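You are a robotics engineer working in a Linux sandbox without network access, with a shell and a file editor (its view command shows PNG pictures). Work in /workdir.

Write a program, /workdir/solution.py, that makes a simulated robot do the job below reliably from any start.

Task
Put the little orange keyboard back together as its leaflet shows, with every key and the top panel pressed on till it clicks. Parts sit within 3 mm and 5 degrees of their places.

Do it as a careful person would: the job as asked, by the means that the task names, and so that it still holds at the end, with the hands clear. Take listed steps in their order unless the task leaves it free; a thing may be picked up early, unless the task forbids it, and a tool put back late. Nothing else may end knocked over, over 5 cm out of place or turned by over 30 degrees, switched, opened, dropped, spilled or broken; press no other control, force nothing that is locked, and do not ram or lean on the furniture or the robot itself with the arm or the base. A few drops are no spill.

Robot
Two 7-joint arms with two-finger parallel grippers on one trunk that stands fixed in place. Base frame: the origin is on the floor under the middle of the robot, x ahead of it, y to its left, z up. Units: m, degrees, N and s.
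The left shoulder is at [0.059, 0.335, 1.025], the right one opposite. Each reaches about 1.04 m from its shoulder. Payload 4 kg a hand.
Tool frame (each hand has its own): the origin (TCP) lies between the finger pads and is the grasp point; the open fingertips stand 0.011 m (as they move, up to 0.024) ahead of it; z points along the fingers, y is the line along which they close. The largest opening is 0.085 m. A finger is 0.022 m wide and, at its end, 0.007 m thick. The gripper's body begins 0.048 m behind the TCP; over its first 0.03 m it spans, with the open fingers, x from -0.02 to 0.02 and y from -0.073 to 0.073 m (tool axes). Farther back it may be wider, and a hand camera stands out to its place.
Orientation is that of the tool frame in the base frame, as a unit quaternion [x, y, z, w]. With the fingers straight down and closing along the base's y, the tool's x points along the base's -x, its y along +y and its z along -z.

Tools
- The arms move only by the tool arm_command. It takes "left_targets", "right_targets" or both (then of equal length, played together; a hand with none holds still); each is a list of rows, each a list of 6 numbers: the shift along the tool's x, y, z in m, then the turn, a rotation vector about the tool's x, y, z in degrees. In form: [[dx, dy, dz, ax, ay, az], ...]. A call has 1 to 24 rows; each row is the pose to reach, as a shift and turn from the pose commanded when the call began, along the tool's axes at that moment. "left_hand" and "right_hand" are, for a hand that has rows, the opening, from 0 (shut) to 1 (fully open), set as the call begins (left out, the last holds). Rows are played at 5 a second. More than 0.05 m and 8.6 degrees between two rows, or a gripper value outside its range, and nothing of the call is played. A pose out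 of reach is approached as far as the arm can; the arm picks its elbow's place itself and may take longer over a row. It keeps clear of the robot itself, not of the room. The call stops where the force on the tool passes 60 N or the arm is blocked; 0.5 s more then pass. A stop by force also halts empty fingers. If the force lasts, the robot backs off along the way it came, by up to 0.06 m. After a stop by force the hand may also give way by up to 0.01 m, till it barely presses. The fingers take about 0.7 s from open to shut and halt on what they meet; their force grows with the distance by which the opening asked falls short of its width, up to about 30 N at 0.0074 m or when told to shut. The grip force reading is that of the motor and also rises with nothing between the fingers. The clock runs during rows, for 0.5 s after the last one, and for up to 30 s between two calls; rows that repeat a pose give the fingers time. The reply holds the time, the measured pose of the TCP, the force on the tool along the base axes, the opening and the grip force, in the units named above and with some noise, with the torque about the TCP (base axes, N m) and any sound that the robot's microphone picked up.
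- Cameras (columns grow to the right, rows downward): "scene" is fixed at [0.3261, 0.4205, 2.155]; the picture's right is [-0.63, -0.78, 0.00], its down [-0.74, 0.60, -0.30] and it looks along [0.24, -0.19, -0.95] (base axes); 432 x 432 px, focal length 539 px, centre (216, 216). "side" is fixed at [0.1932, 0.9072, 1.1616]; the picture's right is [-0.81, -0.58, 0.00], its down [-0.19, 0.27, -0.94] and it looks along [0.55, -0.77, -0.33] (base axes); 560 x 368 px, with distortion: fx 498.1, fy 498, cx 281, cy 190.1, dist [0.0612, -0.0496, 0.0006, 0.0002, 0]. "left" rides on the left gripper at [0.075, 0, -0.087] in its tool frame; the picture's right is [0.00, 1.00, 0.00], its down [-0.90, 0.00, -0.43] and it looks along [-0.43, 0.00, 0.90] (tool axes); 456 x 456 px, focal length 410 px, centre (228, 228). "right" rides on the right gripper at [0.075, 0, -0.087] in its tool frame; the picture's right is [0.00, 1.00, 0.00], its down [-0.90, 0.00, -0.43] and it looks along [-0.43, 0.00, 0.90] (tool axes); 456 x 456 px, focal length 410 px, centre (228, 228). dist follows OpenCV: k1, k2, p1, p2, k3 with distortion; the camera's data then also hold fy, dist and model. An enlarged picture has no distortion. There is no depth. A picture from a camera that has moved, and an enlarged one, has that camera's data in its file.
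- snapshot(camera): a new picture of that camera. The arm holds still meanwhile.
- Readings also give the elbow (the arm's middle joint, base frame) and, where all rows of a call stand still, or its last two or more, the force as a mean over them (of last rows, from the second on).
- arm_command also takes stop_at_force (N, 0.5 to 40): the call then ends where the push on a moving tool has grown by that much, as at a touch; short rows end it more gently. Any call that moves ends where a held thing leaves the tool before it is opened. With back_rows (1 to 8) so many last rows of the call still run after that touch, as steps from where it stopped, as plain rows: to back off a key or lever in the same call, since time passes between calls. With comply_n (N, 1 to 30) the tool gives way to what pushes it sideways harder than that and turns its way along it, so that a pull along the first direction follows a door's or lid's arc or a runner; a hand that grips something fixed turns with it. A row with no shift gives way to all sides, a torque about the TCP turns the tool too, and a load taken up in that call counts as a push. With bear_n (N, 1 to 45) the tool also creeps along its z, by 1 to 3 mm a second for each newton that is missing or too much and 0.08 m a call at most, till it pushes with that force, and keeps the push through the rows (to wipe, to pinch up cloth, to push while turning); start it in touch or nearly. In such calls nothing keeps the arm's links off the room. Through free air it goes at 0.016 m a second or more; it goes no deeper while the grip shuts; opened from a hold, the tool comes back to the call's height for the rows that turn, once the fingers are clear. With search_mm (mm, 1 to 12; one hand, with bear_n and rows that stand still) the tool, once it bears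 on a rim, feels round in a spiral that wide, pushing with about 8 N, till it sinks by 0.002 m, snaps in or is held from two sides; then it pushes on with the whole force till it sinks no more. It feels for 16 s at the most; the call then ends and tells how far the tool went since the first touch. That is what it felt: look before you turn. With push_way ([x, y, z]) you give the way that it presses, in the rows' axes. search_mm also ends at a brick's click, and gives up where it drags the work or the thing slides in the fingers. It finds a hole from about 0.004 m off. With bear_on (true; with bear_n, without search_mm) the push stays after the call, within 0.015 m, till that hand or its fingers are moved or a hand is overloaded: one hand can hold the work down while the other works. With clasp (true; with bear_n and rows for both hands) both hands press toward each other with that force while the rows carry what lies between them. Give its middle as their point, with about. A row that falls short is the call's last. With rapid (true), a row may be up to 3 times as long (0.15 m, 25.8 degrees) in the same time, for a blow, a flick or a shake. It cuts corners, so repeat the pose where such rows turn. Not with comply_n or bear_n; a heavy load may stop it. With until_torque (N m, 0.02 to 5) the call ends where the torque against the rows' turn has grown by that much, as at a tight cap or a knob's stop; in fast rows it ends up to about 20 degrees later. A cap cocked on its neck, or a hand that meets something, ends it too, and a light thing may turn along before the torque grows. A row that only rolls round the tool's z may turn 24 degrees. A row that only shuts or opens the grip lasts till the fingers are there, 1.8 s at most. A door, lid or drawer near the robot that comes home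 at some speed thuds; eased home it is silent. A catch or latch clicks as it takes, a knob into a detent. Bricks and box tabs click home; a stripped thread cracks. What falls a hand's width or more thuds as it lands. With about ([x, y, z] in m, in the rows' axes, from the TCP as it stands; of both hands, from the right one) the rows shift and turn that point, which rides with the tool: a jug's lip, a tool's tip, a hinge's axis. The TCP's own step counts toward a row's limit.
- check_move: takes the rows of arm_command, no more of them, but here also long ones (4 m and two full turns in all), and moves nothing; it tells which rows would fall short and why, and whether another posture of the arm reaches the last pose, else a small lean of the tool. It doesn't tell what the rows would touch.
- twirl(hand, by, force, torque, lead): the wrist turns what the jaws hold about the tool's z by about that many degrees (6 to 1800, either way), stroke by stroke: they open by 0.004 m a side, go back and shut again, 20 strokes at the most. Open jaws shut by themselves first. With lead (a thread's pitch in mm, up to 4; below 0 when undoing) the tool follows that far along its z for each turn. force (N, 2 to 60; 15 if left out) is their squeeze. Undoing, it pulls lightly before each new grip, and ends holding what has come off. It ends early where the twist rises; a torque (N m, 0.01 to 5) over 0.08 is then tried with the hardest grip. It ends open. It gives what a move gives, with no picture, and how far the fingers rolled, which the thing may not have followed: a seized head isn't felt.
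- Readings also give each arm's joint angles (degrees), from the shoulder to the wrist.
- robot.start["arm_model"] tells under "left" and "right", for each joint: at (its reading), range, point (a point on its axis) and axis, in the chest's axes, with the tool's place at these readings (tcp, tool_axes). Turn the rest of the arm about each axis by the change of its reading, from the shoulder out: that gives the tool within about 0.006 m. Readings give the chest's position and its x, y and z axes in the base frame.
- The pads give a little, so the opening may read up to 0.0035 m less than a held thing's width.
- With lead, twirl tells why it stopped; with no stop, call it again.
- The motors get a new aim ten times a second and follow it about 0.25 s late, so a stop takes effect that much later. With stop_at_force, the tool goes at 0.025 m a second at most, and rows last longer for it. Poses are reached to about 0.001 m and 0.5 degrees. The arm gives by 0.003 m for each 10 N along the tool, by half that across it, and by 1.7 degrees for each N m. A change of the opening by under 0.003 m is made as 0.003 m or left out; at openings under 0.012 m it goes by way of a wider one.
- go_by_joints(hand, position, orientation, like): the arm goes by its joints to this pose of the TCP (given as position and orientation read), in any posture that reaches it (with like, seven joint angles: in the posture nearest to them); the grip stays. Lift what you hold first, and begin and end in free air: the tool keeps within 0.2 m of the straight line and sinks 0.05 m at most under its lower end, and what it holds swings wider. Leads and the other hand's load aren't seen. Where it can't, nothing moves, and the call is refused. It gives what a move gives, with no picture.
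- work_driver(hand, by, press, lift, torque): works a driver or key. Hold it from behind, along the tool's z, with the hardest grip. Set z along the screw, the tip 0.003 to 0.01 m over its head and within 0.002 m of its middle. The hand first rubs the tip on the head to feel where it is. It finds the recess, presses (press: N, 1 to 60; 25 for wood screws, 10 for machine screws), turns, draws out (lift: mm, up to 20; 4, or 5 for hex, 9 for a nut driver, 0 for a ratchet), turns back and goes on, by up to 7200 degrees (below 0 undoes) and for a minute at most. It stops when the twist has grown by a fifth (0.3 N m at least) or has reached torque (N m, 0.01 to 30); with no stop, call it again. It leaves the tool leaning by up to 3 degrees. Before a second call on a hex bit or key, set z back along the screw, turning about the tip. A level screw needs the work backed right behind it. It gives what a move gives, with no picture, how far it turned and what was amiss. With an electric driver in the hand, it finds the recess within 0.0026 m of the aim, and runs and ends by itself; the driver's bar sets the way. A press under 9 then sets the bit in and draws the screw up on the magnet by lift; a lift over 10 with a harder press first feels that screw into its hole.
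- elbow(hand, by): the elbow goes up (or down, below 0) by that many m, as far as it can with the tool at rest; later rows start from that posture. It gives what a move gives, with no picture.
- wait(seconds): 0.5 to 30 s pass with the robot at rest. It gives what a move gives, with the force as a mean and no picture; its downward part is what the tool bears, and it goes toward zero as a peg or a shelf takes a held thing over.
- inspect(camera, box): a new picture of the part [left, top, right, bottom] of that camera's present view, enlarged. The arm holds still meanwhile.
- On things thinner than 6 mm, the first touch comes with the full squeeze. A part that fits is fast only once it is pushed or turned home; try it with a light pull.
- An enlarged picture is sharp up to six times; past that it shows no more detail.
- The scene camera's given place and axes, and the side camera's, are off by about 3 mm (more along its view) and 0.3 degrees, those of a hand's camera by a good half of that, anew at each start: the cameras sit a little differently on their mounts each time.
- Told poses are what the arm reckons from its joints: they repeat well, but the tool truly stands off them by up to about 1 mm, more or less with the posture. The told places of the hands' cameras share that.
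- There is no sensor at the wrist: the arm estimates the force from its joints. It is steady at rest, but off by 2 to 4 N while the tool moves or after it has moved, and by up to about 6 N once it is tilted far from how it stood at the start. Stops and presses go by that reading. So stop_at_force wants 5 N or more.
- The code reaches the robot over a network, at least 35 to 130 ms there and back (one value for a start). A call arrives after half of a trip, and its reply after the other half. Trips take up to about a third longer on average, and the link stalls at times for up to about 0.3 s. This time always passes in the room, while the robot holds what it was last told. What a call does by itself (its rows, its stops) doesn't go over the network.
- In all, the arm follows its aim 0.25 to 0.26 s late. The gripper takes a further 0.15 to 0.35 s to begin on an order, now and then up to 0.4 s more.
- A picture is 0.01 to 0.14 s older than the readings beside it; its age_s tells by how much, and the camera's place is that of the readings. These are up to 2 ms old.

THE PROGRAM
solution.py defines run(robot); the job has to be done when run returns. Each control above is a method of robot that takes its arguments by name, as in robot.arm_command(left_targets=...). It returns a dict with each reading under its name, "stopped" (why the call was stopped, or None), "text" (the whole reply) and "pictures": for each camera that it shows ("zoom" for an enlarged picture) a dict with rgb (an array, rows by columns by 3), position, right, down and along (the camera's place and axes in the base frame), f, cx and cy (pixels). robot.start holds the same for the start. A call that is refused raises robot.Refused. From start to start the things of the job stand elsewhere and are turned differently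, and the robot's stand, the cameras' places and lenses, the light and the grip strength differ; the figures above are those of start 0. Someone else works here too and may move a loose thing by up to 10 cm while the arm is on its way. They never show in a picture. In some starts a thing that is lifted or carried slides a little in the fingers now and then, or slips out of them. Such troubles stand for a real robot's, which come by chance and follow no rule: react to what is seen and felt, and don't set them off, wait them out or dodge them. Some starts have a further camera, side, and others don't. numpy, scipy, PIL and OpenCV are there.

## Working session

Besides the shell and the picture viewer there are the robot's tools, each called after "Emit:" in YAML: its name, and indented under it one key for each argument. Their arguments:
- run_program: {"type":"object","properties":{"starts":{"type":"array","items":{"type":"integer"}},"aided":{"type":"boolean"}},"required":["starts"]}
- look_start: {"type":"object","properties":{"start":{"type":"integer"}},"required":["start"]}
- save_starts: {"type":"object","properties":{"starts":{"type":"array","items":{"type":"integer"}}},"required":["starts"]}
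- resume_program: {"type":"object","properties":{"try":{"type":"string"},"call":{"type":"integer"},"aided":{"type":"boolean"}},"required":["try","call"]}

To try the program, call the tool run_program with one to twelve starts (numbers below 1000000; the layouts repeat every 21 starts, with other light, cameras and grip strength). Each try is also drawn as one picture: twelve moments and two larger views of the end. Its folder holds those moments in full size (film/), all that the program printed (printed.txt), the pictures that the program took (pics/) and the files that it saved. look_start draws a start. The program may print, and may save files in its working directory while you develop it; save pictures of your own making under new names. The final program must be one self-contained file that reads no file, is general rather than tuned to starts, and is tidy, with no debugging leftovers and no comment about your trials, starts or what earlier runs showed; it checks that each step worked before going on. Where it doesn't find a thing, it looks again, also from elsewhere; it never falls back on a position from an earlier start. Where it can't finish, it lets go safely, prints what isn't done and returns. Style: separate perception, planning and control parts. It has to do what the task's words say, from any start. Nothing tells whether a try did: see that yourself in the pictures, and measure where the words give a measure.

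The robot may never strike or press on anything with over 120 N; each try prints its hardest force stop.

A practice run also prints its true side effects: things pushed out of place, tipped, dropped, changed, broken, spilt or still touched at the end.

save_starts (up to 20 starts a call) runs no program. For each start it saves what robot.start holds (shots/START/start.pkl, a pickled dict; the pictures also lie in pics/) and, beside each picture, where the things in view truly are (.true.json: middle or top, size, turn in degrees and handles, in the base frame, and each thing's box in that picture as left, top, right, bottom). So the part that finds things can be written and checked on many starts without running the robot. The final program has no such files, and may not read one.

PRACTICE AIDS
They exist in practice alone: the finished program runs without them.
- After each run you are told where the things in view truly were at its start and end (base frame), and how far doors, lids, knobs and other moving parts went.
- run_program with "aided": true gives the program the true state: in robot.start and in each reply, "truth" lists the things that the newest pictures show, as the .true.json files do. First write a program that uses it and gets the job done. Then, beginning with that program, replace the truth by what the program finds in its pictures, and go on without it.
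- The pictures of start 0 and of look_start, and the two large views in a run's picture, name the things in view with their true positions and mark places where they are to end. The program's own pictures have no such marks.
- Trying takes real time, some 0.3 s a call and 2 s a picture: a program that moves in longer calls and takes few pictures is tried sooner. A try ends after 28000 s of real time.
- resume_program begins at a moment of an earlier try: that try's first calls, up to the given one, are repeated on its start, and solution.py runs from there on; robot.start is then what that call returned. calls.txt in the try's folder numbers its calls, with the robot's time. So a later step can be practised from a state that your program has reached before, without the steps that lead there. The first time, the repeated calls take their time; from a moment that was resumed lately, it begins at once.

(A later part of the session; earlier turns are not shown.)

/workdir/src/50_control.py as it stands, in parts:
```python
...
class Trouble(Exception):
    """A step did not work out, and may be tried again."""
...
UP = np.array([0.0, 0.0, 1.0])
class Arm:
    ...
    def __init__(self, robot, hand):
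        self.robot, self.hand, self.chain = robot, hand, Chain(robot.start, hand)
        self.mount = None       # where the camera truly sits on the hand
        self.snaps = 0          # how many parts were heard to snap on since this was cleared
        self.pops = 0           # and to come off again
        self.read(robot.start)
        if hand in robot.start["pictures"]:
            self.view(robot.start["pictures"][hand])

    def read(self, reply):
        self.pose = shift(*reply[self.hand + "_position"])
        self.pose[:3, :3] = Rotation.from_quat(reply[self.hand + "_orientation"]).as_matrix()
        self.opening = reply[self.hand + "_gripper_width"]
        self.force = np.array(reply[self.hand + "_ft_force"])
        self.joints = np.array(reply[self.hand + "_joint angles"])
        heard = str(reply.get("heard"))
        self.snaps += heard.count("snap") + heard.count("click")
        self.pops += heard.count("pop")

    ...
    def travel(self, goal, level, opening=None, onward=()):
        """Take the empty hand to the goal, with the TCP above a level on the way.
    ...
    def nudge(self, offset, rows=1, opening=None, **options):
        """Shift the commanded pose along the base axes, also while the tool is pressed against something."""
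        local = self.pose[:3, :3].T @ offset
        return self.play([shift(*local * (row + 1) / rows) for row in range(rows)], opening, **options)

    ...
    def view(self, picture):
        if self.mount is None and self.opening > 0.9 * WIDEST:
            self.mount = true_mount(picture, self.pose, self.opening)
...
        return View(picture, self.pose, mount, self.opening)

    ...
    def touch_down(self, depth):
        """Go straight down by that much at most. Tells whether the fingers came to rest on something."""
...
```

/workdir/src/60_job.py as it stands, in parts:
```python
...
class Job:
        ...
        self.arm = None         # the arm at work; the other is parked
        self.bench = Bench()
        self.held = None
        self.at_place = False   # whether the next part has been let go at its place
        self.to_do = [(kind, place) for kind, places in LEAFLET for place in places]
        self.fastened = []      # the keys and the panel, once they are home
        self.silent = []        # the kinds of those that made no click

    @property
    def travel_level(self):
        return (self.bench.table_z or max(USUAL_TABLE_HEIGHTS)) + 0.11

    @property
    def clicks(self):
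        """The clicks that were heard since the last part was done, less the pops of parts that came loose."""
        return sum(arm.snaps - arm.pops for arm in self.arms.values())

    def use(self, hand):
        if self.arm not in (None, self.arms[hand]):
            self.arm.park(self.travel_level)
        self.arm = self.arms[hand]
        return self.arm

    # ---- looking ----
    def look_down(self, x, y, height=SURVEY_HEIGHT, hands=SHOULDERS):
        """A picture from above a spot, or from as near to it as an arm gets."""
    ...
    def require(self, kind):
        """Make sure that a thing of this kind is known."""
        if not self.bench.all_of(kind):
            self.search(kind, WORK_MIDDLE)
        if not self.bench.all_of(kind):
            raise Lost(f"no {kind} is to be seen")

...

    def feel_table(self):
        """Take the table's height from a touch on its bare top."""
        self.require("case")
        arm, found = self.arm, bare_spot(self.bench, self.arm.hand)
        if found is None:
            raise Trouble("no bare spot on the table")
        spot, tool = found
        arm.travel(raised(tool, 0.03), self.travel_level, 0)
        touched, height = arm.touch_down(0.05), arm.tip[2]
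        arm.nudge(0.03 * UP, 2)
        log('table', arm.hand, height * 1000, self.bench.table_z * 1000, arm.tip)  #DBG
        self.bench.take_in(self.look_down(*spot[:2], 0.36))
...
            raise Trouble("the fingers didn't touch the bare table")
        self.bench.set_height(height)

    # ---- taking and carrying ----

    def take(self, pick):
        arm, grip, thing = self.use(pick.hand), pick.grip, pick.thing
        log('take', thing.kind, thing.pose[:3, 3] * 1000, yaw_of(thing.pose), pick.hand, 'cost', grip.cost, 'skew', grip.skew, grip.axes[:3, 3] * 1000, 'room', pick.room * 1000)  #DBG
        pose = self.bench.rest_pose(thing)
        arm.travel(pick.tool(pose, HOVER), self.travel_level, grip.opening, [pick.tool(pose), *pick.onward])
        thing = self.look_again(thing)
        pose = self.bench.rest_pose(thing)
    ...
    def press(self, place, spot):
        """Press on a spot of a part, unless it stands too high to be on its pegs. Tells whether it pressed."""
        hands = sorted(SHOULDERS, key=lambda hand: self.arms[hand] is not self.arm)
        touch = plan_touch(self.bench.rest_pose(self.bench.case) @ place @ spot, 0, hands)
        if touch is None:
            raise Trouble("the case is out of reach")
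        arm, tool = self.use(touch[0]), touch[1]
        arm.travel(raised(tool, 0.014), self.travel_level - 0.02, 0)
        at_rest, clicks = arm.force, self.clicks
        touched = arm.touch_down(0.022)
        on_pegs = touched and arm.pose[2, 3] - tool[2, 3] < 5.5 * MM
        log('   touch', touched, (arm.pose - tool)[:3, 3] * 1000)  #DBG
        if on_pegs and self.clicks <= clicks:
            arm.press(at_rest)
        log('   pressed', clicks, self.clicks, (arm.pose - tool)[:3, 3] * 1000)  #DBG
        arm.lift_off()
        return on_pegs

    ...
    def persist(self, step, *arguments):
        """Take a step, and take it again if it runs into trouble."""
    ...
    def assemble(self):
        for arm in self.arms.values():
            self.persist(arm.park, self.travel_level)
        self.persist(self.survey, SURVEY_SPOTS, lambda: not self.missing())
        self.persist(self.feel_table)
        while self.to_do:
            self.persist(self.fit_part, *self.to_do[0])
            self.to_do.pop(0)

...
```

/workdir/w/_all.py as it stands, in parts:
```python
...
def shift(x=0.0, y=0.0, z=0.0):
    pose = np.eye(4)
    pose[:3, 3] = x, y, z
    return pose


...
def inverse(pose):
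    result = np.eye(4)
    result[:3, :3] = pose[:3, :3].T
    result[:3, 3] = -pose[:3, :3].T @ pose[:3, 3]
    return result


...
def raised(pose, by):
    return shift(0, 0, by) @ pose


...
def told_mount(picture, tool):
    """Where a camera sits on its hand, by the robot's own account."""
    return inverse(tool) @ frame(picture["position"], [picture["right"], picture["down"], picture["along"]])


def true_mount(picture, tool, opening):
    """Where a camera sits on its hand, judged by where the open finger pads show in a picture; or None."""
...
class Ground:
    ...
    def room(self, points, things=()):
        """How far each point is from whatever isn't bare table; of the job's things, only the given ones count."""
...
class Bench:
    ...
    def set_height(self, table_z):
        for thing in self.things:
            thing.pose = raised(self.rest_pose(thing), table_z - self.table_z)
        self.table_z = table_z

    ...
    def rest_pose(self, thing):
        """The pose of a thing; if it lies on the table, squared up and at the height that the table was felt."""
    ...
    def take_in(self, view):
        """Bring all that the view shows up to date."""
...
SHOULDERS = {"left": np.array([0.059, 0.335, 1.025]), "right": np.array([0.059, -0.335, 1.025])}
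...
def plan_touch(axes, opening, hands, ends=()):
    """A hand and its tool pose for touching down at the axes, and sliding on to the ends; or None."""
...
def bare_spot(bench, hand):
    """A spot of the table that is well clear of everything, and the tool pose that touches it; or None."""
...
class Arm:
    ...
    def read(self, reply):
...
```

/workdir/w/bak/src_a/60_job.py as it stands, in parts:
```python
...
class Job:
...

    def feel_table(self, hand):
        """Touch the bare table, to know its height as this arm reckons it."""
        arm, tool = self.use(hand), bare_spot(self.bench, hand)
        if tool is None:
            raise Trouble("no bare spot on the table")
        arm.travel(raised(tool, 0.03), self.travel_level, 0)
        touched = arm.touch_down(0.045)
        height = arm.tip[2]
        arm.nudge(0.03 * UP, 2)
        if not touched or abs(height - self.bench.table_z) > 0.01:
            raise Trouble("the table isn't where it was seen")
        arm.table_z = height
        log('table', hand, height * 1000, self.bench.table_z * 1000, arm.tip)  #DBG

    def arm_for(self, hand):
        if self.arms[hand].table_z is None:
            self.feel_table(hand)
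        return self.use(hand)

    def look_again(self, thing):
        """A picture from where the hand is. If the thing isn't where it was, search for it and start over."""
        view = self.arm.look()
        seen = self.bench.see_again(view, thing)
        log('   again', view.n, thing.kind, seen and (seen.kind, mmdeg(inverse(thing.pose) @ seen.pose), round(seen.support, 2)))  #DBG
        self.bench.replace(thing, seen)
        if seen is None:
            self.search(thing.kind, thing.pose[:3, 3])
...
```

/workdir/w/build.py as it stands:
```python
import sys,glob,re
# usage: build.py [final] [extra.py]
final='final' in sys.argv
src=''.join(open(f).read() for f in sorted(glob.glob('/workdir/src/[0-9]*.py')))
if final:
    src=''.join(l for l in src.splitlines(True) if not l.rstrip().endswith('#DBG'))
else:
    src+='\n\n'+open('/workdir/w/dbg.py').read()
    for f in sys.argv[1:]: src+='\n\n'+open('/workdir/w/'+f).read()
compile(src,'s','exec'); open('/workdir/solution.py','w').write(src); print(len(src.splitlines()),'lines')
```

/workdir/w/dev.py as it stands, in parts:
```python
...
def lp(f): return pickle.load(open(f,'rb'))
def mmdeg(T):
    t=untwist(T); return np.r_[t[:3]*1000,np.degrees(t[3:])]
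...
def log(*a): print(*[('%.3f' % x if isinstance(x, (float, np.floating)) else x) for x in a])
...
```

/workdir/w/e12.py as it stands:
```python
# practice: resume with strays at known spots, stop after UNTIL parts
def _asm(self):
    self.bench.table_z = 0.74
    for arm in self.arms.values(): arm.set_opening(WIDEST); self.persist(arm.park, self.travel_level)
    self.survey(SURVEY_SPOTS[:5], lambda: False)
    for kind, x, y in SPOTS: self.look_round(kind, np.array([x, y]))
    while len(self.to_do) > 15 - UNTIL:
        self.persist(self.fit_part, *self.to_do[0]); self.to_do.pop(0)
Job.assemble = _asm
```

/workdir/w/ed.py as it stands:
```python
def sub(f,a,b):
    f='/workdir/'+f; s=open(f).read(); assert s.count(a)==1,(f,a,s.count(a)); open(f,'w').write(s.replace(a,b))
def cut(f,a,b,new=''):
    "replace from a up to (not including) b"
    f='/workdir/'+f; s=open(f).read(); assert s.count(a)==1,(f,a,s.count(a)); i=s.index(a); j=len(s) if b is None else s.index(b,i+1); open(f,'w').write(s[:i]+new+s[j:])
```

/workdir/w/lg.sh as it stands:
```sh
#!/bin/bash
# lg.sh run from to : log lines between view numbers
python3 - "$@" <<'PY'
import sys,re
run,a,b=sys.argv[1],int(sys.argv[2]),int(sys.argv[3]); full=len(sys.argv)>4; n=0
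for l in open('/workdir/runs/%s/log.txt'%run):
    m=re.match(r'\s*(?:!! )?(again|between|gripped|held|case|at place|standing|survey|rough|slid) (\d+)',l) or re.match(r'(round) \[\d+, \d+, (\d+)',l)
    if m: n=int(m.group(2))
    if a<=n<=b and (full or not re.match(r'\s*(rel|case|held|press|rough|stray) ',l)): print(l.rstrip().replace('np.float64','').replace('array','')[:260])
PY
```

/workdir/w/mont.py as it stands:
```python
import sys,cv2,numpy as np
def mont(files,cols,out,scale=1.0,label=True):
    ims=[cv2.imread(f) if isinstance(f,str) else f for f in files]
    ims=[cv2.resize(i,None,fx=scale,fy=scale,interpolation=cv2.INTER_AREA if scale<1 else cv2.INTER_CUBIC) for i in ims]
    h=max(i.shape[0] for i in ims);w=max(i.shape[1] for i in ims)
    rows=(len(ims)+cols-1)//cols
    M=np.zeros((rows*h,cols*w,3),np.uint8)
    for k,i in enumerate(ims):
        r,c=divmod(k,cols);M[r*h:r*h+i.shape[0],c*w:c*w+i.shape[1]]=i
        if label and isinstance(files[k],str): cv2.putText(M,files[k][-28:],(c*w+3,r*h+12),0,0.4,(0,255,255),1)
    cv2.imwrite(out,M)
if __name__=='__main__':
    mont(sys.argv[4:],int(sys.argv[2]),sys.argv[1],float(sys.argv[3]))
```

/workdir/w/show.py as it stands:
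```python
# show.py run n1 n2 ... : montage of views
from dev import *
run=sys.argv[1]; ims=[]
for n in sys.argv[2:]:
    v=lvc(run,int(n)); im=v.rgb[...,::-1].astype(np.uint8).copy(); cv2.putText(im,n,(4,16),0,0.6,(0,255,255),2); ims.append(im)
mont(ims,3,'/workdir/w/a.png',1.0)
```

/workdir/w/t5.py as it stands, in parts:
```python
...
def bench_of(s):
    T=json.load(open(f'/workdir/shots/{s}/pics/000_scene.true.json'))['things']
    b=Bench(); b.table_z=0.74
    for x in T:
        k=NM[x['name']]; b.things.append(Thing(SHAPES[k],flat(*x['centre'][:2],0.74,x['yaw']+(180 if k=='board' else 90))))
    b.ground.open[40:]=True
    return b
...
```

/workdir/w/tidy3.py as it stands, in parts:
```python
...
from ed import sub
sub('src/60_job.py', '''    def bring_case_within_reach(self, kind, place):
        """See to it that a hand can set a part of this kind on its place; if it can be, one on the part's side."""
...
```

```bash
cd /workdir; bash w/lg.sh 049_start53 98 112 full; echo ...; bash w/lg.sh 049_start53 128 139 full;  grep -n 'gripped\|^table' runs/049_start53/log.txt | cut -c1-100; cd w; rm -f a.png; python3 show.py 049_start53 101 102 103 104 105 132
```

```text
   held 98 [-0.13 -0.01  0.    0.   -0.    0.03] 1.000
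   case 98 [ 0.07  0.19 -0.13 -0.08  0.05 -0.01] 0.878
   rel [ 0.18 -0.46  6.14 -0.16  0.01  0.  ]
   case 99 [ 0.69 -0.14 -0.31 -0.01  0.46  0.02] 0.862
   at place 99 [-0.12 -0.01  2.15  0.01 -1.75 -0.28] 1.000
      ! 455.600 None stopped in row 1 (right hand): the force on the tool changed by as muc []
   touch True [0.81 0.56 0.96]
     press 14 [ 0.1 -0.6  5.7] [665.01  99.67 776.69]
     press 24 [-0.4  0.1 11.1] [665.03  99.73 776.6 ]
     press 33 [ 0.2 -0.2 17. ] [665.    99.73 776.52]
      ! 459.400 snap None []
     press 41 [-2.6 -1.2 23.2] [664.87  99.79 776.14]
   pressed 0 1 [0.21 0.46 0.26]
   case 100 [ 0.3   0.23  0.22  0.03  0.08 -0.01] 0.872
   at place 100 [-0.07 -0.03  0.67  0.04 -0.62  0.08] 1.000
      posture right inf 0.500 [-5.63 17.55 -0.02 92.13  0.01 70.32  5.6 ]
take D key [722.85 259.71 739.81] 2.268 left cost 0.000 skew 0 [-46.    0.   10.5] room 2.032
      posture left inf 0.500 [ 22.37  33.42  16.35 110.37  -1.98  -1.85 -12.06]
   again 101 D key ('D key', ([-1.15,  0.87,  1.54, -0.  , -0.03,  0.28]), (0.97))
   between 102 [-0.46 -0.54  0.02  0.05  0.03  0.  ] [-0.31  0.39  2.76 -0.   -0.32 -0.03] 1.000
   gripped 103 [-0.11  0.02  0.81  0.   -0.08  0.03] 0.908
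   held 104 [ 0.19  0.08  2.44 -0.   -0.01 -0.03] 1.000
   !! slid 104 D key [ 0.19  0.08  2.44 -0.   -0.01 -0.03] 1.000
   case 104 [ 1.02  1.01  2.44 -0.11 -0.39  0.31] 0.814
   rel [-1.66 -1.81 39.92  0.06  0.4  -0.77]
TROUBLE the D key has slid too far in the fingers
   rough 105 D key [((0.89), 86), ((0.88), 81), ((0.5), 0), ((0.38), -27), ((0.28), -47), ((0.92), 96), ((0.89), 85), ((0.25), -49)]
   stray D key [722.6  259.77 741.05] ypr [ 2.67 -1.38  0.27] 0.917 96.188
round [105, 106, 107] D key [721.22 260.72 740.4 ] [] []
take D key [722.6  259.77 741.05] 2.667 left cost 0.000 skew 0 [-46.    0.   10.5] room 2.468
   again 108 D key ('D key', ([-0.26,  0.52,  0.78, -0.27,  1.37,  0.12]), (0.97))
   between 109 [-0.85  0.17  0.21  0.12  0.13 -0.1 ] [-0.08 -0.07  2.88 -0.01 -0.43  0.04] 1.000
   gripped 110 [-0.08 -0.27  0.89 -0.   -0.09 -0.2 ] 0.902
   held 111 [ 0.23  0.15  3.11 -0.   -0.01 -0.07] 1.000
   !! slid 111 D key [ 0.23  0.15  3.11 -0.   -0.01 -0.07] 1.000
   case 111 [-0.51  0.17  0.7  -0.01 -0.44  0.07] 0.818
   rel [ 0.15 -0.27 40.24  0.09  0.03 -0.42]
TROUBLE the D key has slid too far in the fingers
      ! 532.500 None stopped in row 1 (left hand): the force on the tool changed by as much []
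   rough 112 D key [((0.92), 88), ((0.93), 90), ((0.57), 14), ((0.41), -21), ((0.26), -52), ((0.41), -22), ((0.93), 91), ((0.9), 84)]
   stray D key [723.04 259.76 741.84] ypr [ 2.55 -0.72 -0.69] 0.927 91.706
...
round [126, 127, 128] D key [722.81 260.48 740.39] [] []
take D key [723.68 260.32 740.08] 2.104 left cost 0.000 skew 0 [-46.    0.   10.5] room 1.639
   again 129 D key ('D key', ([ 0.01,  0.13,  1.53, -0.06,  0.26, -0.02]), (0.97))
   between 130 [ 0.67  0.35  0.18  0.12  0.39 -0.08] [-0.02 -0.02  2.83 -0.01 -0.37 -0.01] 1.000
   gripped 131 [-1.03  0.03 -0.09 -0.   -0.08  0.11] 0.751
   held 132 [ 0.33  0.09  2.47 -0.   -0.01 -0.03] 1.000
   !! slid 132 D key [ 0.33  0.09  2.47 -0.   -0.01 -0.03] 1.000
   case 132 [-0.4   0.24  1.01  0.33 -0.4   0.01] 0.843
   rel [ 0.75  0.69 39.08 -0.09  0.47  0.12]
   held 133 [-0.    0.04  0.   -0.   -0.   -0.03] 1.000
   case 133 [-0.23 -0.06  0.18 -0.05 -0.16 -0.11] 0.876
   rel [-0.41  0.04 29.97  0.05  0.27 -0.38]
   held 134 [-0.01 -0.07  0.   -0.   -0.    0.04] 1.000
   case 134 [-0.05 -0.25 -0.07 -0.02  0.    0.  ] 0.849
   rel [ 0.4  -0.23 18.88  0.25 -0.24  0.21]
   held 135 [ 0.01  0.    0.   -0.   -0.   -0.  ] 1.000
   case 135 [ 0.21  0.17 -0.02 -0.03  0.05 -0.  ] 0.839
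   rel [ 0.08  0.55 12.45 -0.45 -0.05  0.2 ]
   held 136 [-0.02  0.06  0.   -0.   -0.   -0.04] 0.947
   case 136 [-0.25 -0.03  0.1   0.04 -0.03 -0.04] 0.845
   rel [ 1.    0.08  8.65  0.13 -0.12  0.18]
   case 137 [ 0.43 -0.23 -0.8   0.05  0.47  0.09] 0.834
   at place 137 [ 0.07 -0.    2.17 -0.06 -1.21 -0.22] 1.000
      ! 642.100 None stopped in row 1 (left hand): the force on the tool changed by as much []
   touch True [ 0.26 -0.46  2.96]
     press 14 [-0.7  1.9  9. ] [664.66  75.26 778.68]
     press 24 [-1.5  2.6 14.6] [664.82  75.25 778.7 ]
     press 33 [-1.6  2.2 21.9] [664.84  75.29 778.63]
      ! 645.900 snap None []
     press 41 [-0.7  1.7 27.6] [664.45  75.38 778.15]
   pressed 0 1 [-0.64 -0.06  2.26]
   case 138 [-0.54 -0.11 -0.24  0.05  0.15 -0.01] 0.837
   at place 138 [ 0.02 -0.02  0.84 -0.02 -0.22 -0.19] 1.000
take E key [720.46 360.42 740.19] -12.401 left cost 0.000 skew 0 [-46.    0.   10.5] room 15.125
      posture left inf 0.500 [-11.51  33.35   0.22 109.1   90.27 -15.3  -71.45]
   again 139 E key ('E key', ([-0.65,  0.45,  1.54, -0.22, -0.01,  0.01]), (1.0))
15:table right 739.811 740.288 [ 0.6  -0.12  0.77]
21:   gripped 9 [ 3.57 -0.41 -0.26  0.02 -0.56 -1.03] 0.854
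42:   gripped 17 [ 1.57 -0.17  0.26  0.03 -0.03 -0.6 ] 0.868
67:   gripped 26 [ 2.58  0.03 -0.83 -0.01  0.03  0.12] 0.909
93:   gripped 35 [ 0.22  0.05 -0.39  0.01 -0.03 -0.42] 0.965
120:   gripped 44 [-0.25  0.23  0.02  0.07 -0.05 -0.18] 0.853
144:   gripped 53 [ 0.28 -0.    0.11  0.07 -0.03 -0.67] 0.947
172:   gripped 62 [-0.67 -0.12  1.66  0.04 -0.4  -0.11] 1.000
205:   gripped 72 [-1.14 -0.72 -0.05  0.03 -0.05 -0.92] 1.000
236:   gripped 82 [-0.66 -0.47  1.   -0.   -0.16 -0.65] 1.000
274:   gripped 93 [ 0.06  0.03 -0.04  0.   -0.16 -0.03] 1.000
307:   gripped 103 [-0.11  0.02  0.81  0.   -0.08  0.03] 0.908
319:   gripped 110 [-0.08 -0.27  0.89 -0.   -0.09 -0.2 ] 0.902
332:   gripped 117 [-0.69 -0.28  0.35  0.   -0.09 -0.23] 0.828
344:   gripped 124 [-0.36 -0.18  0.57  0.   -0.08 -0.16] 0.833
356:   gripped 131 [-1.03  0.03 -0.09 -0.   -0.08  0.11] 0.751
389:   gripped 141 [ 1.09 -0.45  1.75 -0.04 -0.41 -0.44] 1.000
417:   gripped 151 [-0.02  0.29  1.14 -0.04 -0.32  0.27] 1.000
453:   gripped 162 [-0.57 -0.12  1.89 -0.01 -0.43 -0.14] 1.000
495:   gripped 176 [-0.12 -1.22 -0.3   0.11  0.03  0.42] 0.994
```

View /workdir/w/a.png

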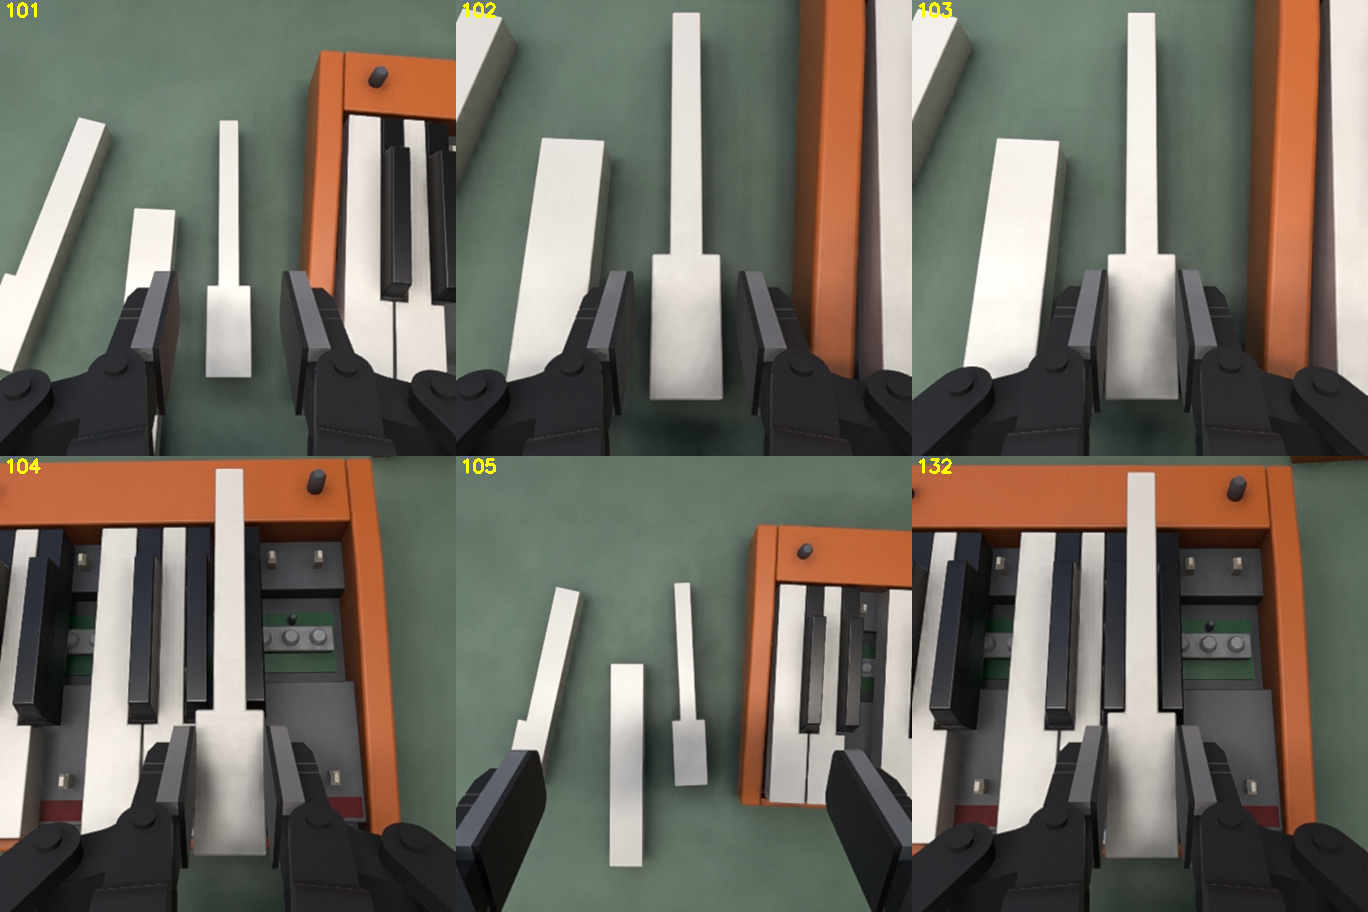

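```bash
cd /workdir/w; cat > t44.py <<'EOF'
from dev import *
def vec(s,k=0): return np.array([float(x) for x in re.findall(r'\[([^\]]*)\]',s)[k].split()])
for f in sorted(glob.glob('/workdir/runs/04[4-9]*/log.txt')):
    run=f.split('/')[3]; L=open(f).read().splitlines(); R={'left':[],'right':[]}; h=None
    for l in L:
        if l.startswith('take'): h='left' if ' left ' in l else 'right'; key='key' in l and 'black' not in l
        if l.startswith('   between') and key: R[h].append(vec(l,1)[2])
    out=[run]
    for h in R:
        M=[]
        for g in sorted(glob.glob('/workdir/runs/%s/v*.pkl'%run)):
            p=lp(g)
            if p['hand']==h:
                if not M: used=p['mount']; told=told_mount(p,p['tcp'])
                if p['opening']>.08:
                    p['rgb']=cv2.imdecode(p['rgb'],1); m=true_mount(p,p['tcp'],p['opening'])
                    M.append(np.full(3,np.nan) if m is None else mmdeg(inverse(told)@m)[:3])
                    if len(M)>=6: break
        out+=['|',h,'z %.1f'%np.median(R[h]),'used',mmdeg(inverse(told)@used)[:3].round(1),'later',np.nanmedian(M,0).round(1),np.nanstd(M,0).round(1)[2]]
    print(*out,flush=True)
EOF
OMP_NUM_THREADS=1 python3 t44.py
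```

```text
044_start42 | left z 0.2 used [-0.4 -0.4  1.9] later [-0.  -0.4  1.8] 0.1 | right z -0.1 used [-2.3 -1.1 -0.4] later [-2.1 -1.  -0.3] 0.1
044_start43 | left z 0.0 used [-1.1 -0.1 -0.5] later [-0.9  0.2 -0.6] 0.2 | right z -0.2 used [ 1.3 -1.3  1.8] later [ 1.6 -1.   1.8] 0.1
044_start44 | left z 0.2 used [-1.9  0.5 -0. ] later [-1.8  0.5  0. ] 0.1 | right z -0.1 used [ 0.5  0.8 -2.2] later [ 0.4  0.9 -2.1] 0.1
044_start45 | left z -0.4 used [ 0.8 -0.1  3.4] later [ 0.8 -0.1  3.3] 0.1 | right z 0.0 used [ 1.3 -0.4 -3. ] later [ 1.4 -0.3 -3. ] 0.1
044_start46 | left z 0.2 used [-0.7 -0.5 -3.4] later [-0.7 -0.6 -3.4] 0.2 | right z 0.1 used [ 0.1 -2.2 -1.4] later [ 0.1 -2.2 -1.2] 0.4
044_start47 | left z -0.2 used [-1.7  0.3 -0.5] later [-1.9  0.5 -0.6] 0.1 | right z -0.1 used [ 1.1 -0.4  0.6] later [ 1.  -0.3  0.7] 0.1
044_start48 | left z 1.6 used [1.7 0.9 0.6] later [1.6 0.9 0.6] 0.2 | right z 0.2 used [-0.7 -1.   1.4] later [-0.6 -1.   1.4] 0.1
044_start49 | left z -0.2 used [-1.5  1.3 -1.6] later [-1.7  1.5 -1.9] 0.2 | right z 0.1 used [0.4 1.1 0.4] later [0.2 1.4 0.5] 0.1
044_start50 | left z -0.2 used [-0.1  0.6  3.5] later [-0.1  0.4  3.6] 0.1 | right z -0.0 used [ 2.7  0.6 -2.3] later [ 2.6  0.6 -2.2] 0.1
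044_start51 | left z 0.9 used [-0.9  0.7  3.1] later [-1.   0.7  3. ] 0.1 | right z -0.3 used [-0.5  1.1 -0. ] later [-0.6  1.3  0.1] 0.1
045_start47 | left z nan used [-1.8  0.6 -0.2] later [-1.9  0.6 -0.2] 0.0 | right z nan used [ 1.5 -0.3  0.7] later [ 1.5 -0.2  0.6] 0.1
046_start52 | left z 0.3 used [0.4 1.  0.9] later [0.4 0.9 0.9] 0.2 | right z 0.0 used [ 0.3  0.3 -1.4] later [ 0.5  0.2 -1.3] 0.2
046_start53 | left z 2.5 used [-0.5 -0.9 -1.3] later [-0.6 -1.2 -1.4] 0.2 | right z 0.7 used [ 0.6  2.3 -1.8] later [ 0.6  2.  -1.7] 0.1
046_start54 | left z 1.4 used [2.3 1.7 3.4] later [2.2 1.9 3.2] 0.0 | right z -0.3 used [-0.8 -0.9  0.5] later [-0.7 -0.7  0.6] 0.1
046_start55 | left z -0.1 used [-1.1  2.1  0.2] later [-0.9  2.2  0.2] 0.1 | right z -0.1 used [-1.8 -0.1 -1.3] later [-1.5 -0.2 -1. ] 0.2
046_start56 | left z -0.8 used [-1.3  0.1  2.5] later [-0.9  0.5  2.2] 0.1 | right z -0.5 used [-0.2 -0.2  3.9] later [-0.2 -0.   4. ] 0.1
046_start57 | left z 0.1 used [ 0.3  1.  -1.8] later [ 0.   0.9 -1.7] 0.0 | right z -0.2 used [ 0.3 -1.7  1. ] later [-0.1 -1.8  1. ] 0.1
046_start58 | left z -1.9 used [-0.7  1.6  1.1] later [-0.9  1.9  1. ] 0.1 | right z 0.2 used [0.1 1.4 4.6] later [0.1 1.7 4.5] 0.1
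046_start59 | left z 0.4 used [ 1.7  0.8 -2.9] later [ 1.9  0.7 -3. ] 0.1 | right z 0.1 used [ 1.   1.8 -1.2] later [ 1.2  1.8 -1. ] 0.1
046_start60 | left z -0.7 used [0.9 2.4 0.4] later [1.1 2.9 0. ] 0.3 | right z 0.6 used [-0.   1.4 -3.2] later [-0.2  1.7 -3.2] 0.1
046_start61 | left z 0.8 used [ 0.8  0.5 -2.1] later [ 0.8  0.7 -2.2] 0.1 | right z 0.1 used [-1.2 -0.1 -1.4] later [-1.1  0.1 -1.5] 0.1
047_start49 | left z -0.1 used [-1.5  1.4 -1.3] later [-1.7  1.6 -1.5] 0.1 | right z -0.0 used [-0.3  1.2  0.4] later [-0.4  1.5  0.4] 0.1
047_start54 | left z 1.7 used [1.9 2.  3.2] later [1.9 2.3 3.1] 0.0 | right z -0.4 used [-0.5 -0.8  0.7] later [-0.5 -0.6  0.7] 0.1
047_start60 | left z -0.7 used [0.9 2.1 0.7] later [1.  2.5 0.6] 0.1 | right z 0.2 used [-0.5  1.7 -3.4] later [-0.5  1.9 -3.4] 0.1
048_start42 | left z 0.5 used [-0.2 -0.7  2.3] later [ 0.3 -0.6  2.1] 0.2 | right z 0.4 used [-2.3 -1.1 -0. ] later [-2.  -1.1  0.2] 0.2
048_start45 | left z -0.4 used [0.9 0.1 3.3] later [0.9 0.1 3.2] 0.1 | right z -0.1 used [ 1.6 -0.1 -2.8] later [ 1.7 -0.1 -2.9] 0.1
048_start49 | left z -0.1 used [-1.6  1.5 -1.5] later [-1.8  1.7 -1.6] 0.0 | right z 0.1 used [-0.   1.2  0.5] later [-0.3  1.5  0.5] 0.2
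048_start55 | left z 0.2 used [-1.8  1.9 -0.3] later [-1.7  1.9 -0.4] 0.1 | right z 0.2 used [-1.6  0.  -1.2] later [-1.3 -0.1 -0.9] 0.1
048_start57 | left z -0.1 used [ 0.1  1.  -1.7] later [-0.2  1.  -1.7] 0.1 | right z -0.2 used [-0.1 -1.6  1. ] later [-0.4 -1.8  1.2] 0.1
048_start58 | left z -2.1 used [-0.5  1.   1.4] later [-0.6  1.2  1.3] 0.1 | right z -0.0 used [0.  1.7 4.5] later [0.  1.9 4.5] 0.1
049_start43 | left z 0.1 used [-1.3  0.  -0.3] later [-1.   0.4 -0.5] 0.0 | right z -0.1 used [ 0.8 -1.2  1.9] later [ 1.  -0.9  1.8] 0.2
049_start44 | left z 0.2 used [-2.2  0.7 -0.2] later [-2.2  0.6 -0.3] 0.1 | right z -0.3 used [ 1.   1.  -2.3] later [ 1.   1.1 -2.2] 0.2
049_start50 | left z -0.1 used [-0.1  0.6  3.3] later [-0.1  0.5  3.4] 0.1 | right z -0.0 used [ 2.8  0.3 -2.5] later [ 2.6  0.2 -2.3] 0.1
049_start51 | left z 0.8 used [-0.5  0.6  3.2] later [-0.5  0.7  3.2] 0.1 | right z -0.5 used [-0.2  1.6 -0.2] later [-0.4  1.8 -0.2] 0.1
049_start53 | left z 2.8 used [-0.5 -0.9 -1.2] later [-0.6 -1.4 -1. ] 0.0 | right z 0.4 used [ 0.5  2.  -1.7] later [ 0.4  1.6 -1.5] 0.2
049_start58 | left z -2.0 used [-0.7  1.3  1.2] later [-0.9  1.5  1.2] 0.1 | right z 0.1 used [0.3 1.5 4.5] later [0.2 1.7 4.5] 0.1
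numpy/_core/fromnumeric.py:3860: RuntimeWarning: Mean of empty slice.
  return _methods._mean(a, axis=axis, dtype=dtype,
numpy/_core/_methods.py:144: RuntimeWarning: invalid value encountered in scalar divide
  ret = ret.dtype.type(ret / rcount)
```

```bash
cd /workdir; grep -h '^table' runs/04[4-9]*/log.txt | cut -d' ' -f2 | sort | uniq -c; cp -r src w/bak/src_m; cat > w/tidy4.py <<'EOF'
import sys
sys.path.insert(0, 'w')
from ed import sub, cut
sub('src/50_control.py', '''        self.mount = None       # where the camera truly sits on the hand
''', '''        self.mount = None       # where the camera truly sits on the hand
        self.too_high = 0.0     # by how much the arm's readings of its height are off
''')
sub('src/50_control.py', '''        self.pose = shift(*reply[self.hand + "_position"])
        self.pose[:3, :3] = Rotation.from_quat(reply[self.hand + "_orientation"]).as_matrix()
''', '''        self.told_pose = shift(*reply[self.hand + "_position"])
        self.told_pose[:3, :3] = Rotation.from_quat(reply[self.hand + "_orientation"]).as_matrix()
''')
sub('src/50_control.py', '''    @property
    def tip(self):
''', '''    @property
    def pose(self):
        return raised(self.told_pose, -self.too_high)

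    @property
    def tip(self):
''')
sub('src/50_control.py', '''            self.mount = true_mount(picture, self.pose, self.opening)
        mount = told_mount(picture, self.pose) if self.mount is None else self.mount
''', '''            self.mount = true_mount(picture, self.told_pose, self.opening)
        mount = told_mount(picture, self.told_pose) if self.mount is None else self.mount
''')
cut('src/60_job.py', '    def feel_table(self):', '    # ---- taking and carrying', '''    def feel_table(self, hand):
        """The height at which a hand touches the bare table; None if it has no room to."""
        self.require("case")
        found = bare_spot(self.bench, hand)
        if found is None:
            return None
        arm, (spot, tool) = self.use(hand), found
        arm.travel(raised(tool, 0.03), self.travel_level, 0)
        touched, height = arm.touch_down(0.05), arm.tip[2]
        arm.nudge(0.03 * UP, 2)
        log('table', arm.hand, height * 1000, self.bench.table_z * 1000, arm.tip)  #DBG
        self.bench.take_in(self.look_down(*spot[:2], 0.36))
        bare = self.bench.ground.room(spot, self.bench.things) >= 0.01
        if not touched or not bare or abs(height - self.bench.table_z) > 0.014:
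            raise Trouble("the fingers didn't touch the bare table")
        return height

    def match_heights(self):
        """Feel the table with each hand, so that both arms and the pictures agree on its height."""
        felt = {hand: self.persist(self.feel_table, hand) for hand in self.hands}
        felt = {hand: height for hand, height in felt.items() if height is not None}
        for hand, height in felt.items():
            self.bench.set_height(np.mean([*felt.values()]))
            self.arms[hand].too_high = height - self.bench.table_z

''')
sub('src/60_job.py', '''        self.persist(self.feel_table)
''', '''        self.match_heights()
''')
sub('src/60_job.py', '''    @property
    def clicks(self):
''', '''    @property
    def hands(self):
        """Both hands, the one at work first."""
        return sorted(self.arms, key=lambda hand: self.arms[hand] is not self.arm)

    @property
    def clicks(self):
''')
sub('src/60_job.py', '''        hands = sorted(SHOULDERS, key=lambda hand: self.arms[hand] is not self.arm)
        touch = plan_touch(self.bench.rest_pose(self.bench.case) @ place @ spot, 0, hands)
''', '''        touch = plan_touch(self.bench.rest_pose(self.bench.case) @ place @ spot, 0, self.hands)
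''')
sub('src/60_job.py', '''        for hand, height in felt.items():
            self.bench.set_height(np.mean([*felt.values()]))
            self.arms[hand].too_high = height - self.bench.table_z
''', '''        if felt:
            self.bench.set_height(np.mean(list(felt.values())))
        for hand, height in felt.items():
            self.arms[hand].too_high = height - self.bench.table_z
''')
EOF
python3 w/tidy4.py; grep -n 'arm\.pose *=\|self\.pose *=\|\.pose\[.*\] *=' src/5*.py src/6*.py w/dbg.py w/res.py w/e12.py; python3 w/build.py; cd w; cat > t45.py <<'EOF'
from t5 import *
for s in range(20):
    b=bench_of(s); print(s,[ (h,(bare_spot(b,h) or [None])[0]) for h in SHOULDERS])
EOF
OMP_NUM_THREADS=1 python3 t45.py
```

```text
     35 right
2391 lines
0 [('left', array([0.6 , 0.3 , 0.74])), ('right', array([ 0.6 , -0.14,  0.74]))]
1 [('left', array([0.58, 0.18, 0.74])), ('right', array([ 0.62, -0.08,  0.74]))]
2 [('left', array([0.62, 0.26, 0.74])), ('right', array([ 0.6 , -0.08,  0.74]))]
3 [('left', array([0.58, 0.24, 0.74])), ('right', array([ 0.6 , -0.12,  0.74]))]
4 [('left', array([0.56, 0.22, 0.74])), ('right', array([ 0.58, -0.16,  0.74]))]
5 [('left', array([0.62, 0.24, 0.74])), ('right', array([ 0.62, -0.12,  0.74]))]
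6 [('left', array([0.6 , 0.26, 0.74])), ('right', array([ 0.58, -0.08,  0.74]))]
7 [('left', array([0.56, 0.2 , 0.74])), ('right', array([ 0.58, -0.06,  0.74]))]
8 [('left', array([0.62, 0.26, 0.74])), ('right', array([ 0.58, -0.16,  0.74]))]
9 [('left', array([0.6 , 0.26, 0.74])), ('right', array([ 0.62, -0.12,  0.74]))]
10 [('left', array([0.6 , 0.24, 0.74])), ('right', array([ 0.62, -0.16,  0.74]))]
11 [('left', array([0.6 , 0.22, 0.74])), ('right', array([ 0.6 , -0.12,  0.74]))]
12 [('left', array([0.6 , 0.22, 0.74])), ('right', array([ 0.62, -0.08,  0.74]))]
13 [('left', array([0.56, 0.16, 0.74])), ('right', array([ 0.6 , -0.12,  0.74]))]
14 [('left', array([0.6 , 0.22, 0.74])), ('right', array([ 0.62, -0.16,  0.74]))]
15 [('left', array([0.6 , 0.28, 0.74])), ('right', array([ 0.58, -0.16,  0.74]))]
16 [('left', array([0.6 , 0.22, 0.74])), ('right', array([ 0.58, -0.18,  0.74]))]
17 [('left', array([0.56, 0.22, 0.74])), ('right', array([ 0.6 , -0.12,  0.74]))]
18 [('left', array([0.56, 0.2 , 0.74])), ('right', array([ 0.56, -0.18,  0.74]))]
19 [('left', array([0.62, 0.22, 0.74])), ('right', array([ 0.6 , -0.12,  0.74]))]
```

Emit:
run_program:
  starts: [53,58,54,48]

```text
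start 53: the program ran to its end; ended at 758 s after 596 calls; force stops 0; side effects: none; picture: runs/050_start53/film.png
truly, at the start (base frame, m): keyboard case middle [0.724, 0.107, 0.764], turned -93.0 degrees; contact board middle [0.859, 0.324, 0.745], turned -87.0 degrees; black key middle [0.71, 0.473, 0.753], turned -89.0 degrees; black key middle [0.751, 0.55, 0.753], turned -78.0 degrees; black key middle [0.667, -0.28, 0.753], turned -81.0 degrees; black key middle [0.727, -0.324, 0.753], turned -98.0 degrees; black key middle [0.735, -0.366, 0.753], turned -93.0 degrees; white key middle [0.704, -0.122, 0.748], turned -87.0 degrees; white key middle [0.719, 0.258, 0.748], turned -88.0 degrees; white key middle [0.718, 0.358, 0.748], turned -103.0 degrees; white key middle [0.683, 0.419, 0.748], turned -83.0 degrees; white key middle [0.693, -0.059, 0.748], turned -85.0 degrees; white key middle [0.625, -0.239, 0.748], turned -91.0 degrees; white key middle [0.739, -0.189, 0.748], turned -93.0 degrees; white key middle [0.664, 0.299, 0.748], turned -91.0 degrees; top panel middle [0.873, -0.134, 0.749], turned -89.0 degrees
truly, at the end (base frame, m): keyboard case middle [0.704, 0.107, 0.764], turned -93.0 degrees; contact board middle [0.709, 0.108, 0.753], turned 87.0 degrees; black key middle [0.716, 0.177, 0.773], turned -93.0 degrees; black key middle [0.715, 0.154, 0.773], turned -93.0 degrees; black key middle [0.712, 0.107, 0.773], turned -93.0 degrees; black key middle [0.71, 0.083, 0.773], turned -93.0 degrees; black key middle [0.709, 0.06, 0.773], turned -93.0 degrees; white key middle [0.689, 0.12, 0.768], turned -93.0 degrees; white key middle [0.686, 0.073, 0.768], turned -93.0 degrees; white key middle [0.69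, 0.143, 0.768], turned -94.0 degrees; white key middle [0.693, 0.19, 0.768], turned -93.0 degrees; white key middle [0.692, 0.167, 0.768], turned -93.0 degrees; white key middle [0.688, 0.096, 0.768], turned -93.0 degrees; white key middle [0.685, 0.049, 0.768], turned -93.0 degrees; white key middle [0.684, 0.026, 0.768], turned -94.0 degrees; top panel middle [0.768, 0.104, 0.787], turned -93.0 degrees
29    !! slid 29 black key [-1.68  0.06  2.37  0.01 -0.01 -0.07] 1.000
32    !! press again black key

start 58: the program ran to its end; ended at 901 s after 661 calls; force stops 0; side effects: none; picture: runs/050_start58/film.png
truly, at the start (base frame, m): keyboard case middle [0.727, 0.09, 0.764], turned -86.0 degrees; contact board middle [0.932, 0.347, 0.745], turned -99.0 degrees; black key middle [0.83, 0.477, 0.753], turned -91.0 degrees; black key middle [0.631, 0.523, 0.753], turned -85.0 degrees; black key middle [0.721, -0.287, 0.753], turned -87.0 degrees; black key middle [0.592, -0.263, 0.753], turned -92.0 degrees; black key middle [0.581, -0.388, 0.753], turned -105.0 degrees; white key middle [0.653, -0.128, 0.748], turned -95.0 degrees; white key middle [0.714, 0.241, 0.748], turned -90.0 degrees; white key middle [0.708, 0.359, 0.748], turned -91.0 degrees; white key middle [0.609, 0.4, 0.748], turned -90.0 degrees; white key middle [0.652, -0.068, 0.748], turned -88.0 degrees; white key middle [0.713, -0.221, 0.748], turned -85.0 degrees; white key middle [0.711, -0.172, 0.748], turned -90.0 degrees; white key middle [0.664, 0.299, 0.748], turned -94.0 degrees; top panel middle [0.844, -0.162, 0.749], turned -92.0 degrees
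truly, at the end (base frame, m): keyboard case middle [0.741, 0.077, 0.764], turned -84.0 degrees; contact board middle [0.747, 0.078, 0.753], turned 96.0 degrees; black key middle [0.742, 0.148, 0.773], turned -84.0 degrees; black key middle [0.751, 0.055, 0.773], turned -84.0 degrees; black key middle [0.744, 0.125, 0.773], turned -84.0 degrees; black key middle [0.749, 0.078, 0.773], turned -84.0 degrees; black key middle [0.753, 0.031, 0.773], turned -84.0 degrees; white key middle [0.724, 0.087, 0.768], turned -84.0 degrees; white key middle [0.719, 0.134, 0.768], turned -84.0 degrees; white key middle [0.722, 0.111, 0.768], turned -84.0 degrees; white key middle [0.717, 0.158, 0.768], turned -84.0 degrees; white key middle [0.726, 0.064, 0.768], turned -84.0 degrees; white key middle [0.729, 0.041, 0.768], turned -84.0 degrees; white key middle [0.731, 0.017, 0.768], turned -84.0 degrees; white key middle [0.733, -0.006, 0.768], turned -84.0 degrees; top panel middle [0.805, 0.084, 0.787], turned -84.0 degrees
13 TROUBLE the case isn't where it was

start 54: the program ran to its end; ended at 741 s after 580 calls; force stops 0; side effects: none; picture: runs/050_start54/film.png
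truly, at the start (base frame, m): keyboard case middle [0.719, 0.096, 0.764], turned -95.0 degrees; contact board middle [0.883, 0.35, 0.745], turned -89.0 degrees; black key middle [0.823, 0.507, 0.753], turned -56.0 degrees; black key middle [0.714, 0.56, 0.753], turned -90.0 degrees; black key middle [0.664, -0.282, 0.753], turned -80.0 degrees; black key middle [0.678, -0.331, 0.753], turned -88.0 degrees; black key middle [0.703, -0.389, 0.753], turned -82.0 degrees; white key middle [0.691, -0.129, 0.748], turned -90.0 degrees; white key middle [0.743, 0.257, 0.748], turned -87.0 degrees; white key middle [0.689, 0.361, 0.748], turned -86.0 degrees; white key middle [0.642, 0.428, 0.748], turned -89.0 degrees; white key middle [0.723, -0.063, 0.748], turned -90.0 degrees; white key middle [0.698, -0.224, 0.748], turned -86.0 degrees; white key middle [0.711, -0.172, 0.748], turned -90.0 degrees; white key middle [0.636, 0.314, 0.748], turned -93.0 degrees; top panel middle [0.858, -0.175, 0.749], turned -97.0 degrees
truly, at the end (base frame, m): keyboard case middle [0.72, 0.096, 0.764], turned -95.0 degrees; contact board middle [0.725, 0.096, 0.753], turned 84.0 degrees; black key middle [0.734, 0.166, 0.773], turned -96.0 degrees; black key middle [0.732, 0.142, 0.773], turned -95.0 degrees; black key middle [0.728, 0.095, 0.773], turned -95.0 degrees; black key middle [0.725, 0.072, 0.773], turned -95.0 degrees; black key middle [0.723, 0.049, 0.773], turned -95.0 degrees; white key middle [0.705, 0.109, 0.768], turned -95.0 degrees; white key middle [0.71, 0.156, 0.768], turned -96.0 degrees; white key middle [0.699, 0.039, 0.768], turned -95.0 degrees; white key middle [0.712, 0.179, 0.768], turned -95.0 degrees; white key middle [0.703, 0.086, 0.768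], turned -95.0 degrees; white key middle [0.701, 0.063, 0.768], turned -96.0 degrees; white key middle [0.707, 0.133, 0.768], turned -95.0 degrees; white key middle [0.697, 0.016, 0.768], turned -95.0 degrees; top panel middle [0.784, 0.09, 0.787], turned -95.0 degrees

start 48: the program ran to its end; ended at 707 s after 572 calls; force stops 0; side effects: none; picture: runs/050_start48/film.png
truly, at the start (base frame, m): keyboard case middle [0.679, 0.096, 0.764], turned -97.0 degrees; contact board middle [0.828, 0.37, 0.745], turned -86.0 degrees; black key middle [0.582, 0.469, 0.753], turned -73.0 degrees; black key middle [0.611, 0.544, 0.753], turned -54.0 degrees; black key middle [0.726, -0.283, 0.753], turned -97.0 degrees; black key middle [0.722, -0.335, 0.753], turned -91.0 degrees; black key middle [0.674, -0.39, 0.753], turned -60.0 degrees; white key middle [0.655, -0.122, 0.748], turned -85.0 degrees; white key middle [0.713, 0.251, 0.748], turned -94.0 degrees; white key middle [0.713, 0.367, 0.748], turned -93.0 degrees; white key middle [0.72, 0.423, 0.748], turned -87.0 degrees; white key middle [0.697, -0.074, 0.748], turned -88.0 degrees; white key middle [0.732, -0.231, 0.748], turned -92.0 degrees; white key middle [0.728, -0.177, 0.748], turned -84.0 degrees; white key middle [0.679, 0.31, 0.748], turned -92.0 degrees; top panel middle [0.85, -0.17, 0.749], turned -90.0 degrees
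truly, at the end (base frame, m): keyboard case middle [0.68, 0.097, 0.764], turned -97.0 degrees; contact board middle [0.685, 0.097, 0.753], turned -97.0 degrees; black key middle [0.696, 0.166, 0.773], turned -97.0 degrees; black key middle [0.693, 0.143, 0.773], turned -97.0 degrees; black key middle [0.688, 0.096, 0.773], turned -97.0 degrees; black key middle [0.685, 0.073, 0.773], turned -97.0 degrees; black key middle [0.683, 0.05, 0.773], turned -97.0 degrees; white key middle [0.666, 0.111, 0.768], turned -97.0 degrees; white key middle [0.671, 0.157, 0.768], turned -96.0 degrees; white key middle [0.669, 0.134, 0.768], turned -97.0 degrees; white key middle [0.674, 0.181, 0.768], turned -97.0 degrees; white key middle [0.663, 0.087, 0.768], turned -97.0 degrees; white key middle [0.661, 0.064, 0.768], turned -96.0 degrees; white key middle [0.658, 0.041, 0.768], turned -97.0 degrees; white key middle [0.655, 0.017, 0.768], turned -96.0 degrees; top panel middle [0.744, 0.09, 0.787], turned -97.0 degrees
33    !! press again black key
```

```bash
cd /workdir/w; cat > t46.py <<'EOF'
import re,glob,sys,numpy as np
def vec(s,k=0): return np.array([float(x) for x in re.findall(r'\[([^\]]*)\]',s)[k].split()])
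for pat in sys.argv[1:]:
  for f in sorted(glob.glob('/workdir/runs/%s*/log.txt'%pat)):
    L=open(f).read().splitlines(); R={'left':[],'right':[]}; B=[]
    for l in L:
        if l.startswith('take'): h='left' if ' left ' in l else 'right'; key='key' in l and 'black' not in l; bd='board' in l
        if l.startswith('   between') and key: R[h].append(vec(l,1)[2])
        if l.startswith('   between') and bd: B.append(vec(l,1)[2])
    print(f.split('/')[3],[l.split()[1:3] for l in L if l.startswith('table')],{h:np.round(v,1).tolist() for h,v in R.items()},'board',B)
EOF
python3 t46.py 050
```

```text
050_start48 [['right', '738.912'], ['left', '740.338']] {'left': [0.3, 0.3, 0.3, 0.9], 'right': [0.5, -0.3, -0.2, -0.1]} board [np.float64(0.72)]
050_start53 [['right', '739.893'], ['left', '741.080']] {'left': [1.1, 1.5, 1.0, 0.7], 'right': [0.6, 0.3, 0.0, 0.7]} board [np.float64(1.5)]
050_start54 [['right', '739.093'], ['left', '740.993']] {'left': [0.2, -0.1, -0.1, 0.0], 'right': [0.7, -0.1, -0.1, -0.1]} board [np.float64(0.14)]
050_start58 [['right', '741.663'], ['left', '739.824']] {'left': [-0.2, -0.5, -0.4, -0.4], 'right': [0.2, -0.3, 0.1, 0.5]} board [np.float64(-0.12), np.float64(-0.29)]
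```

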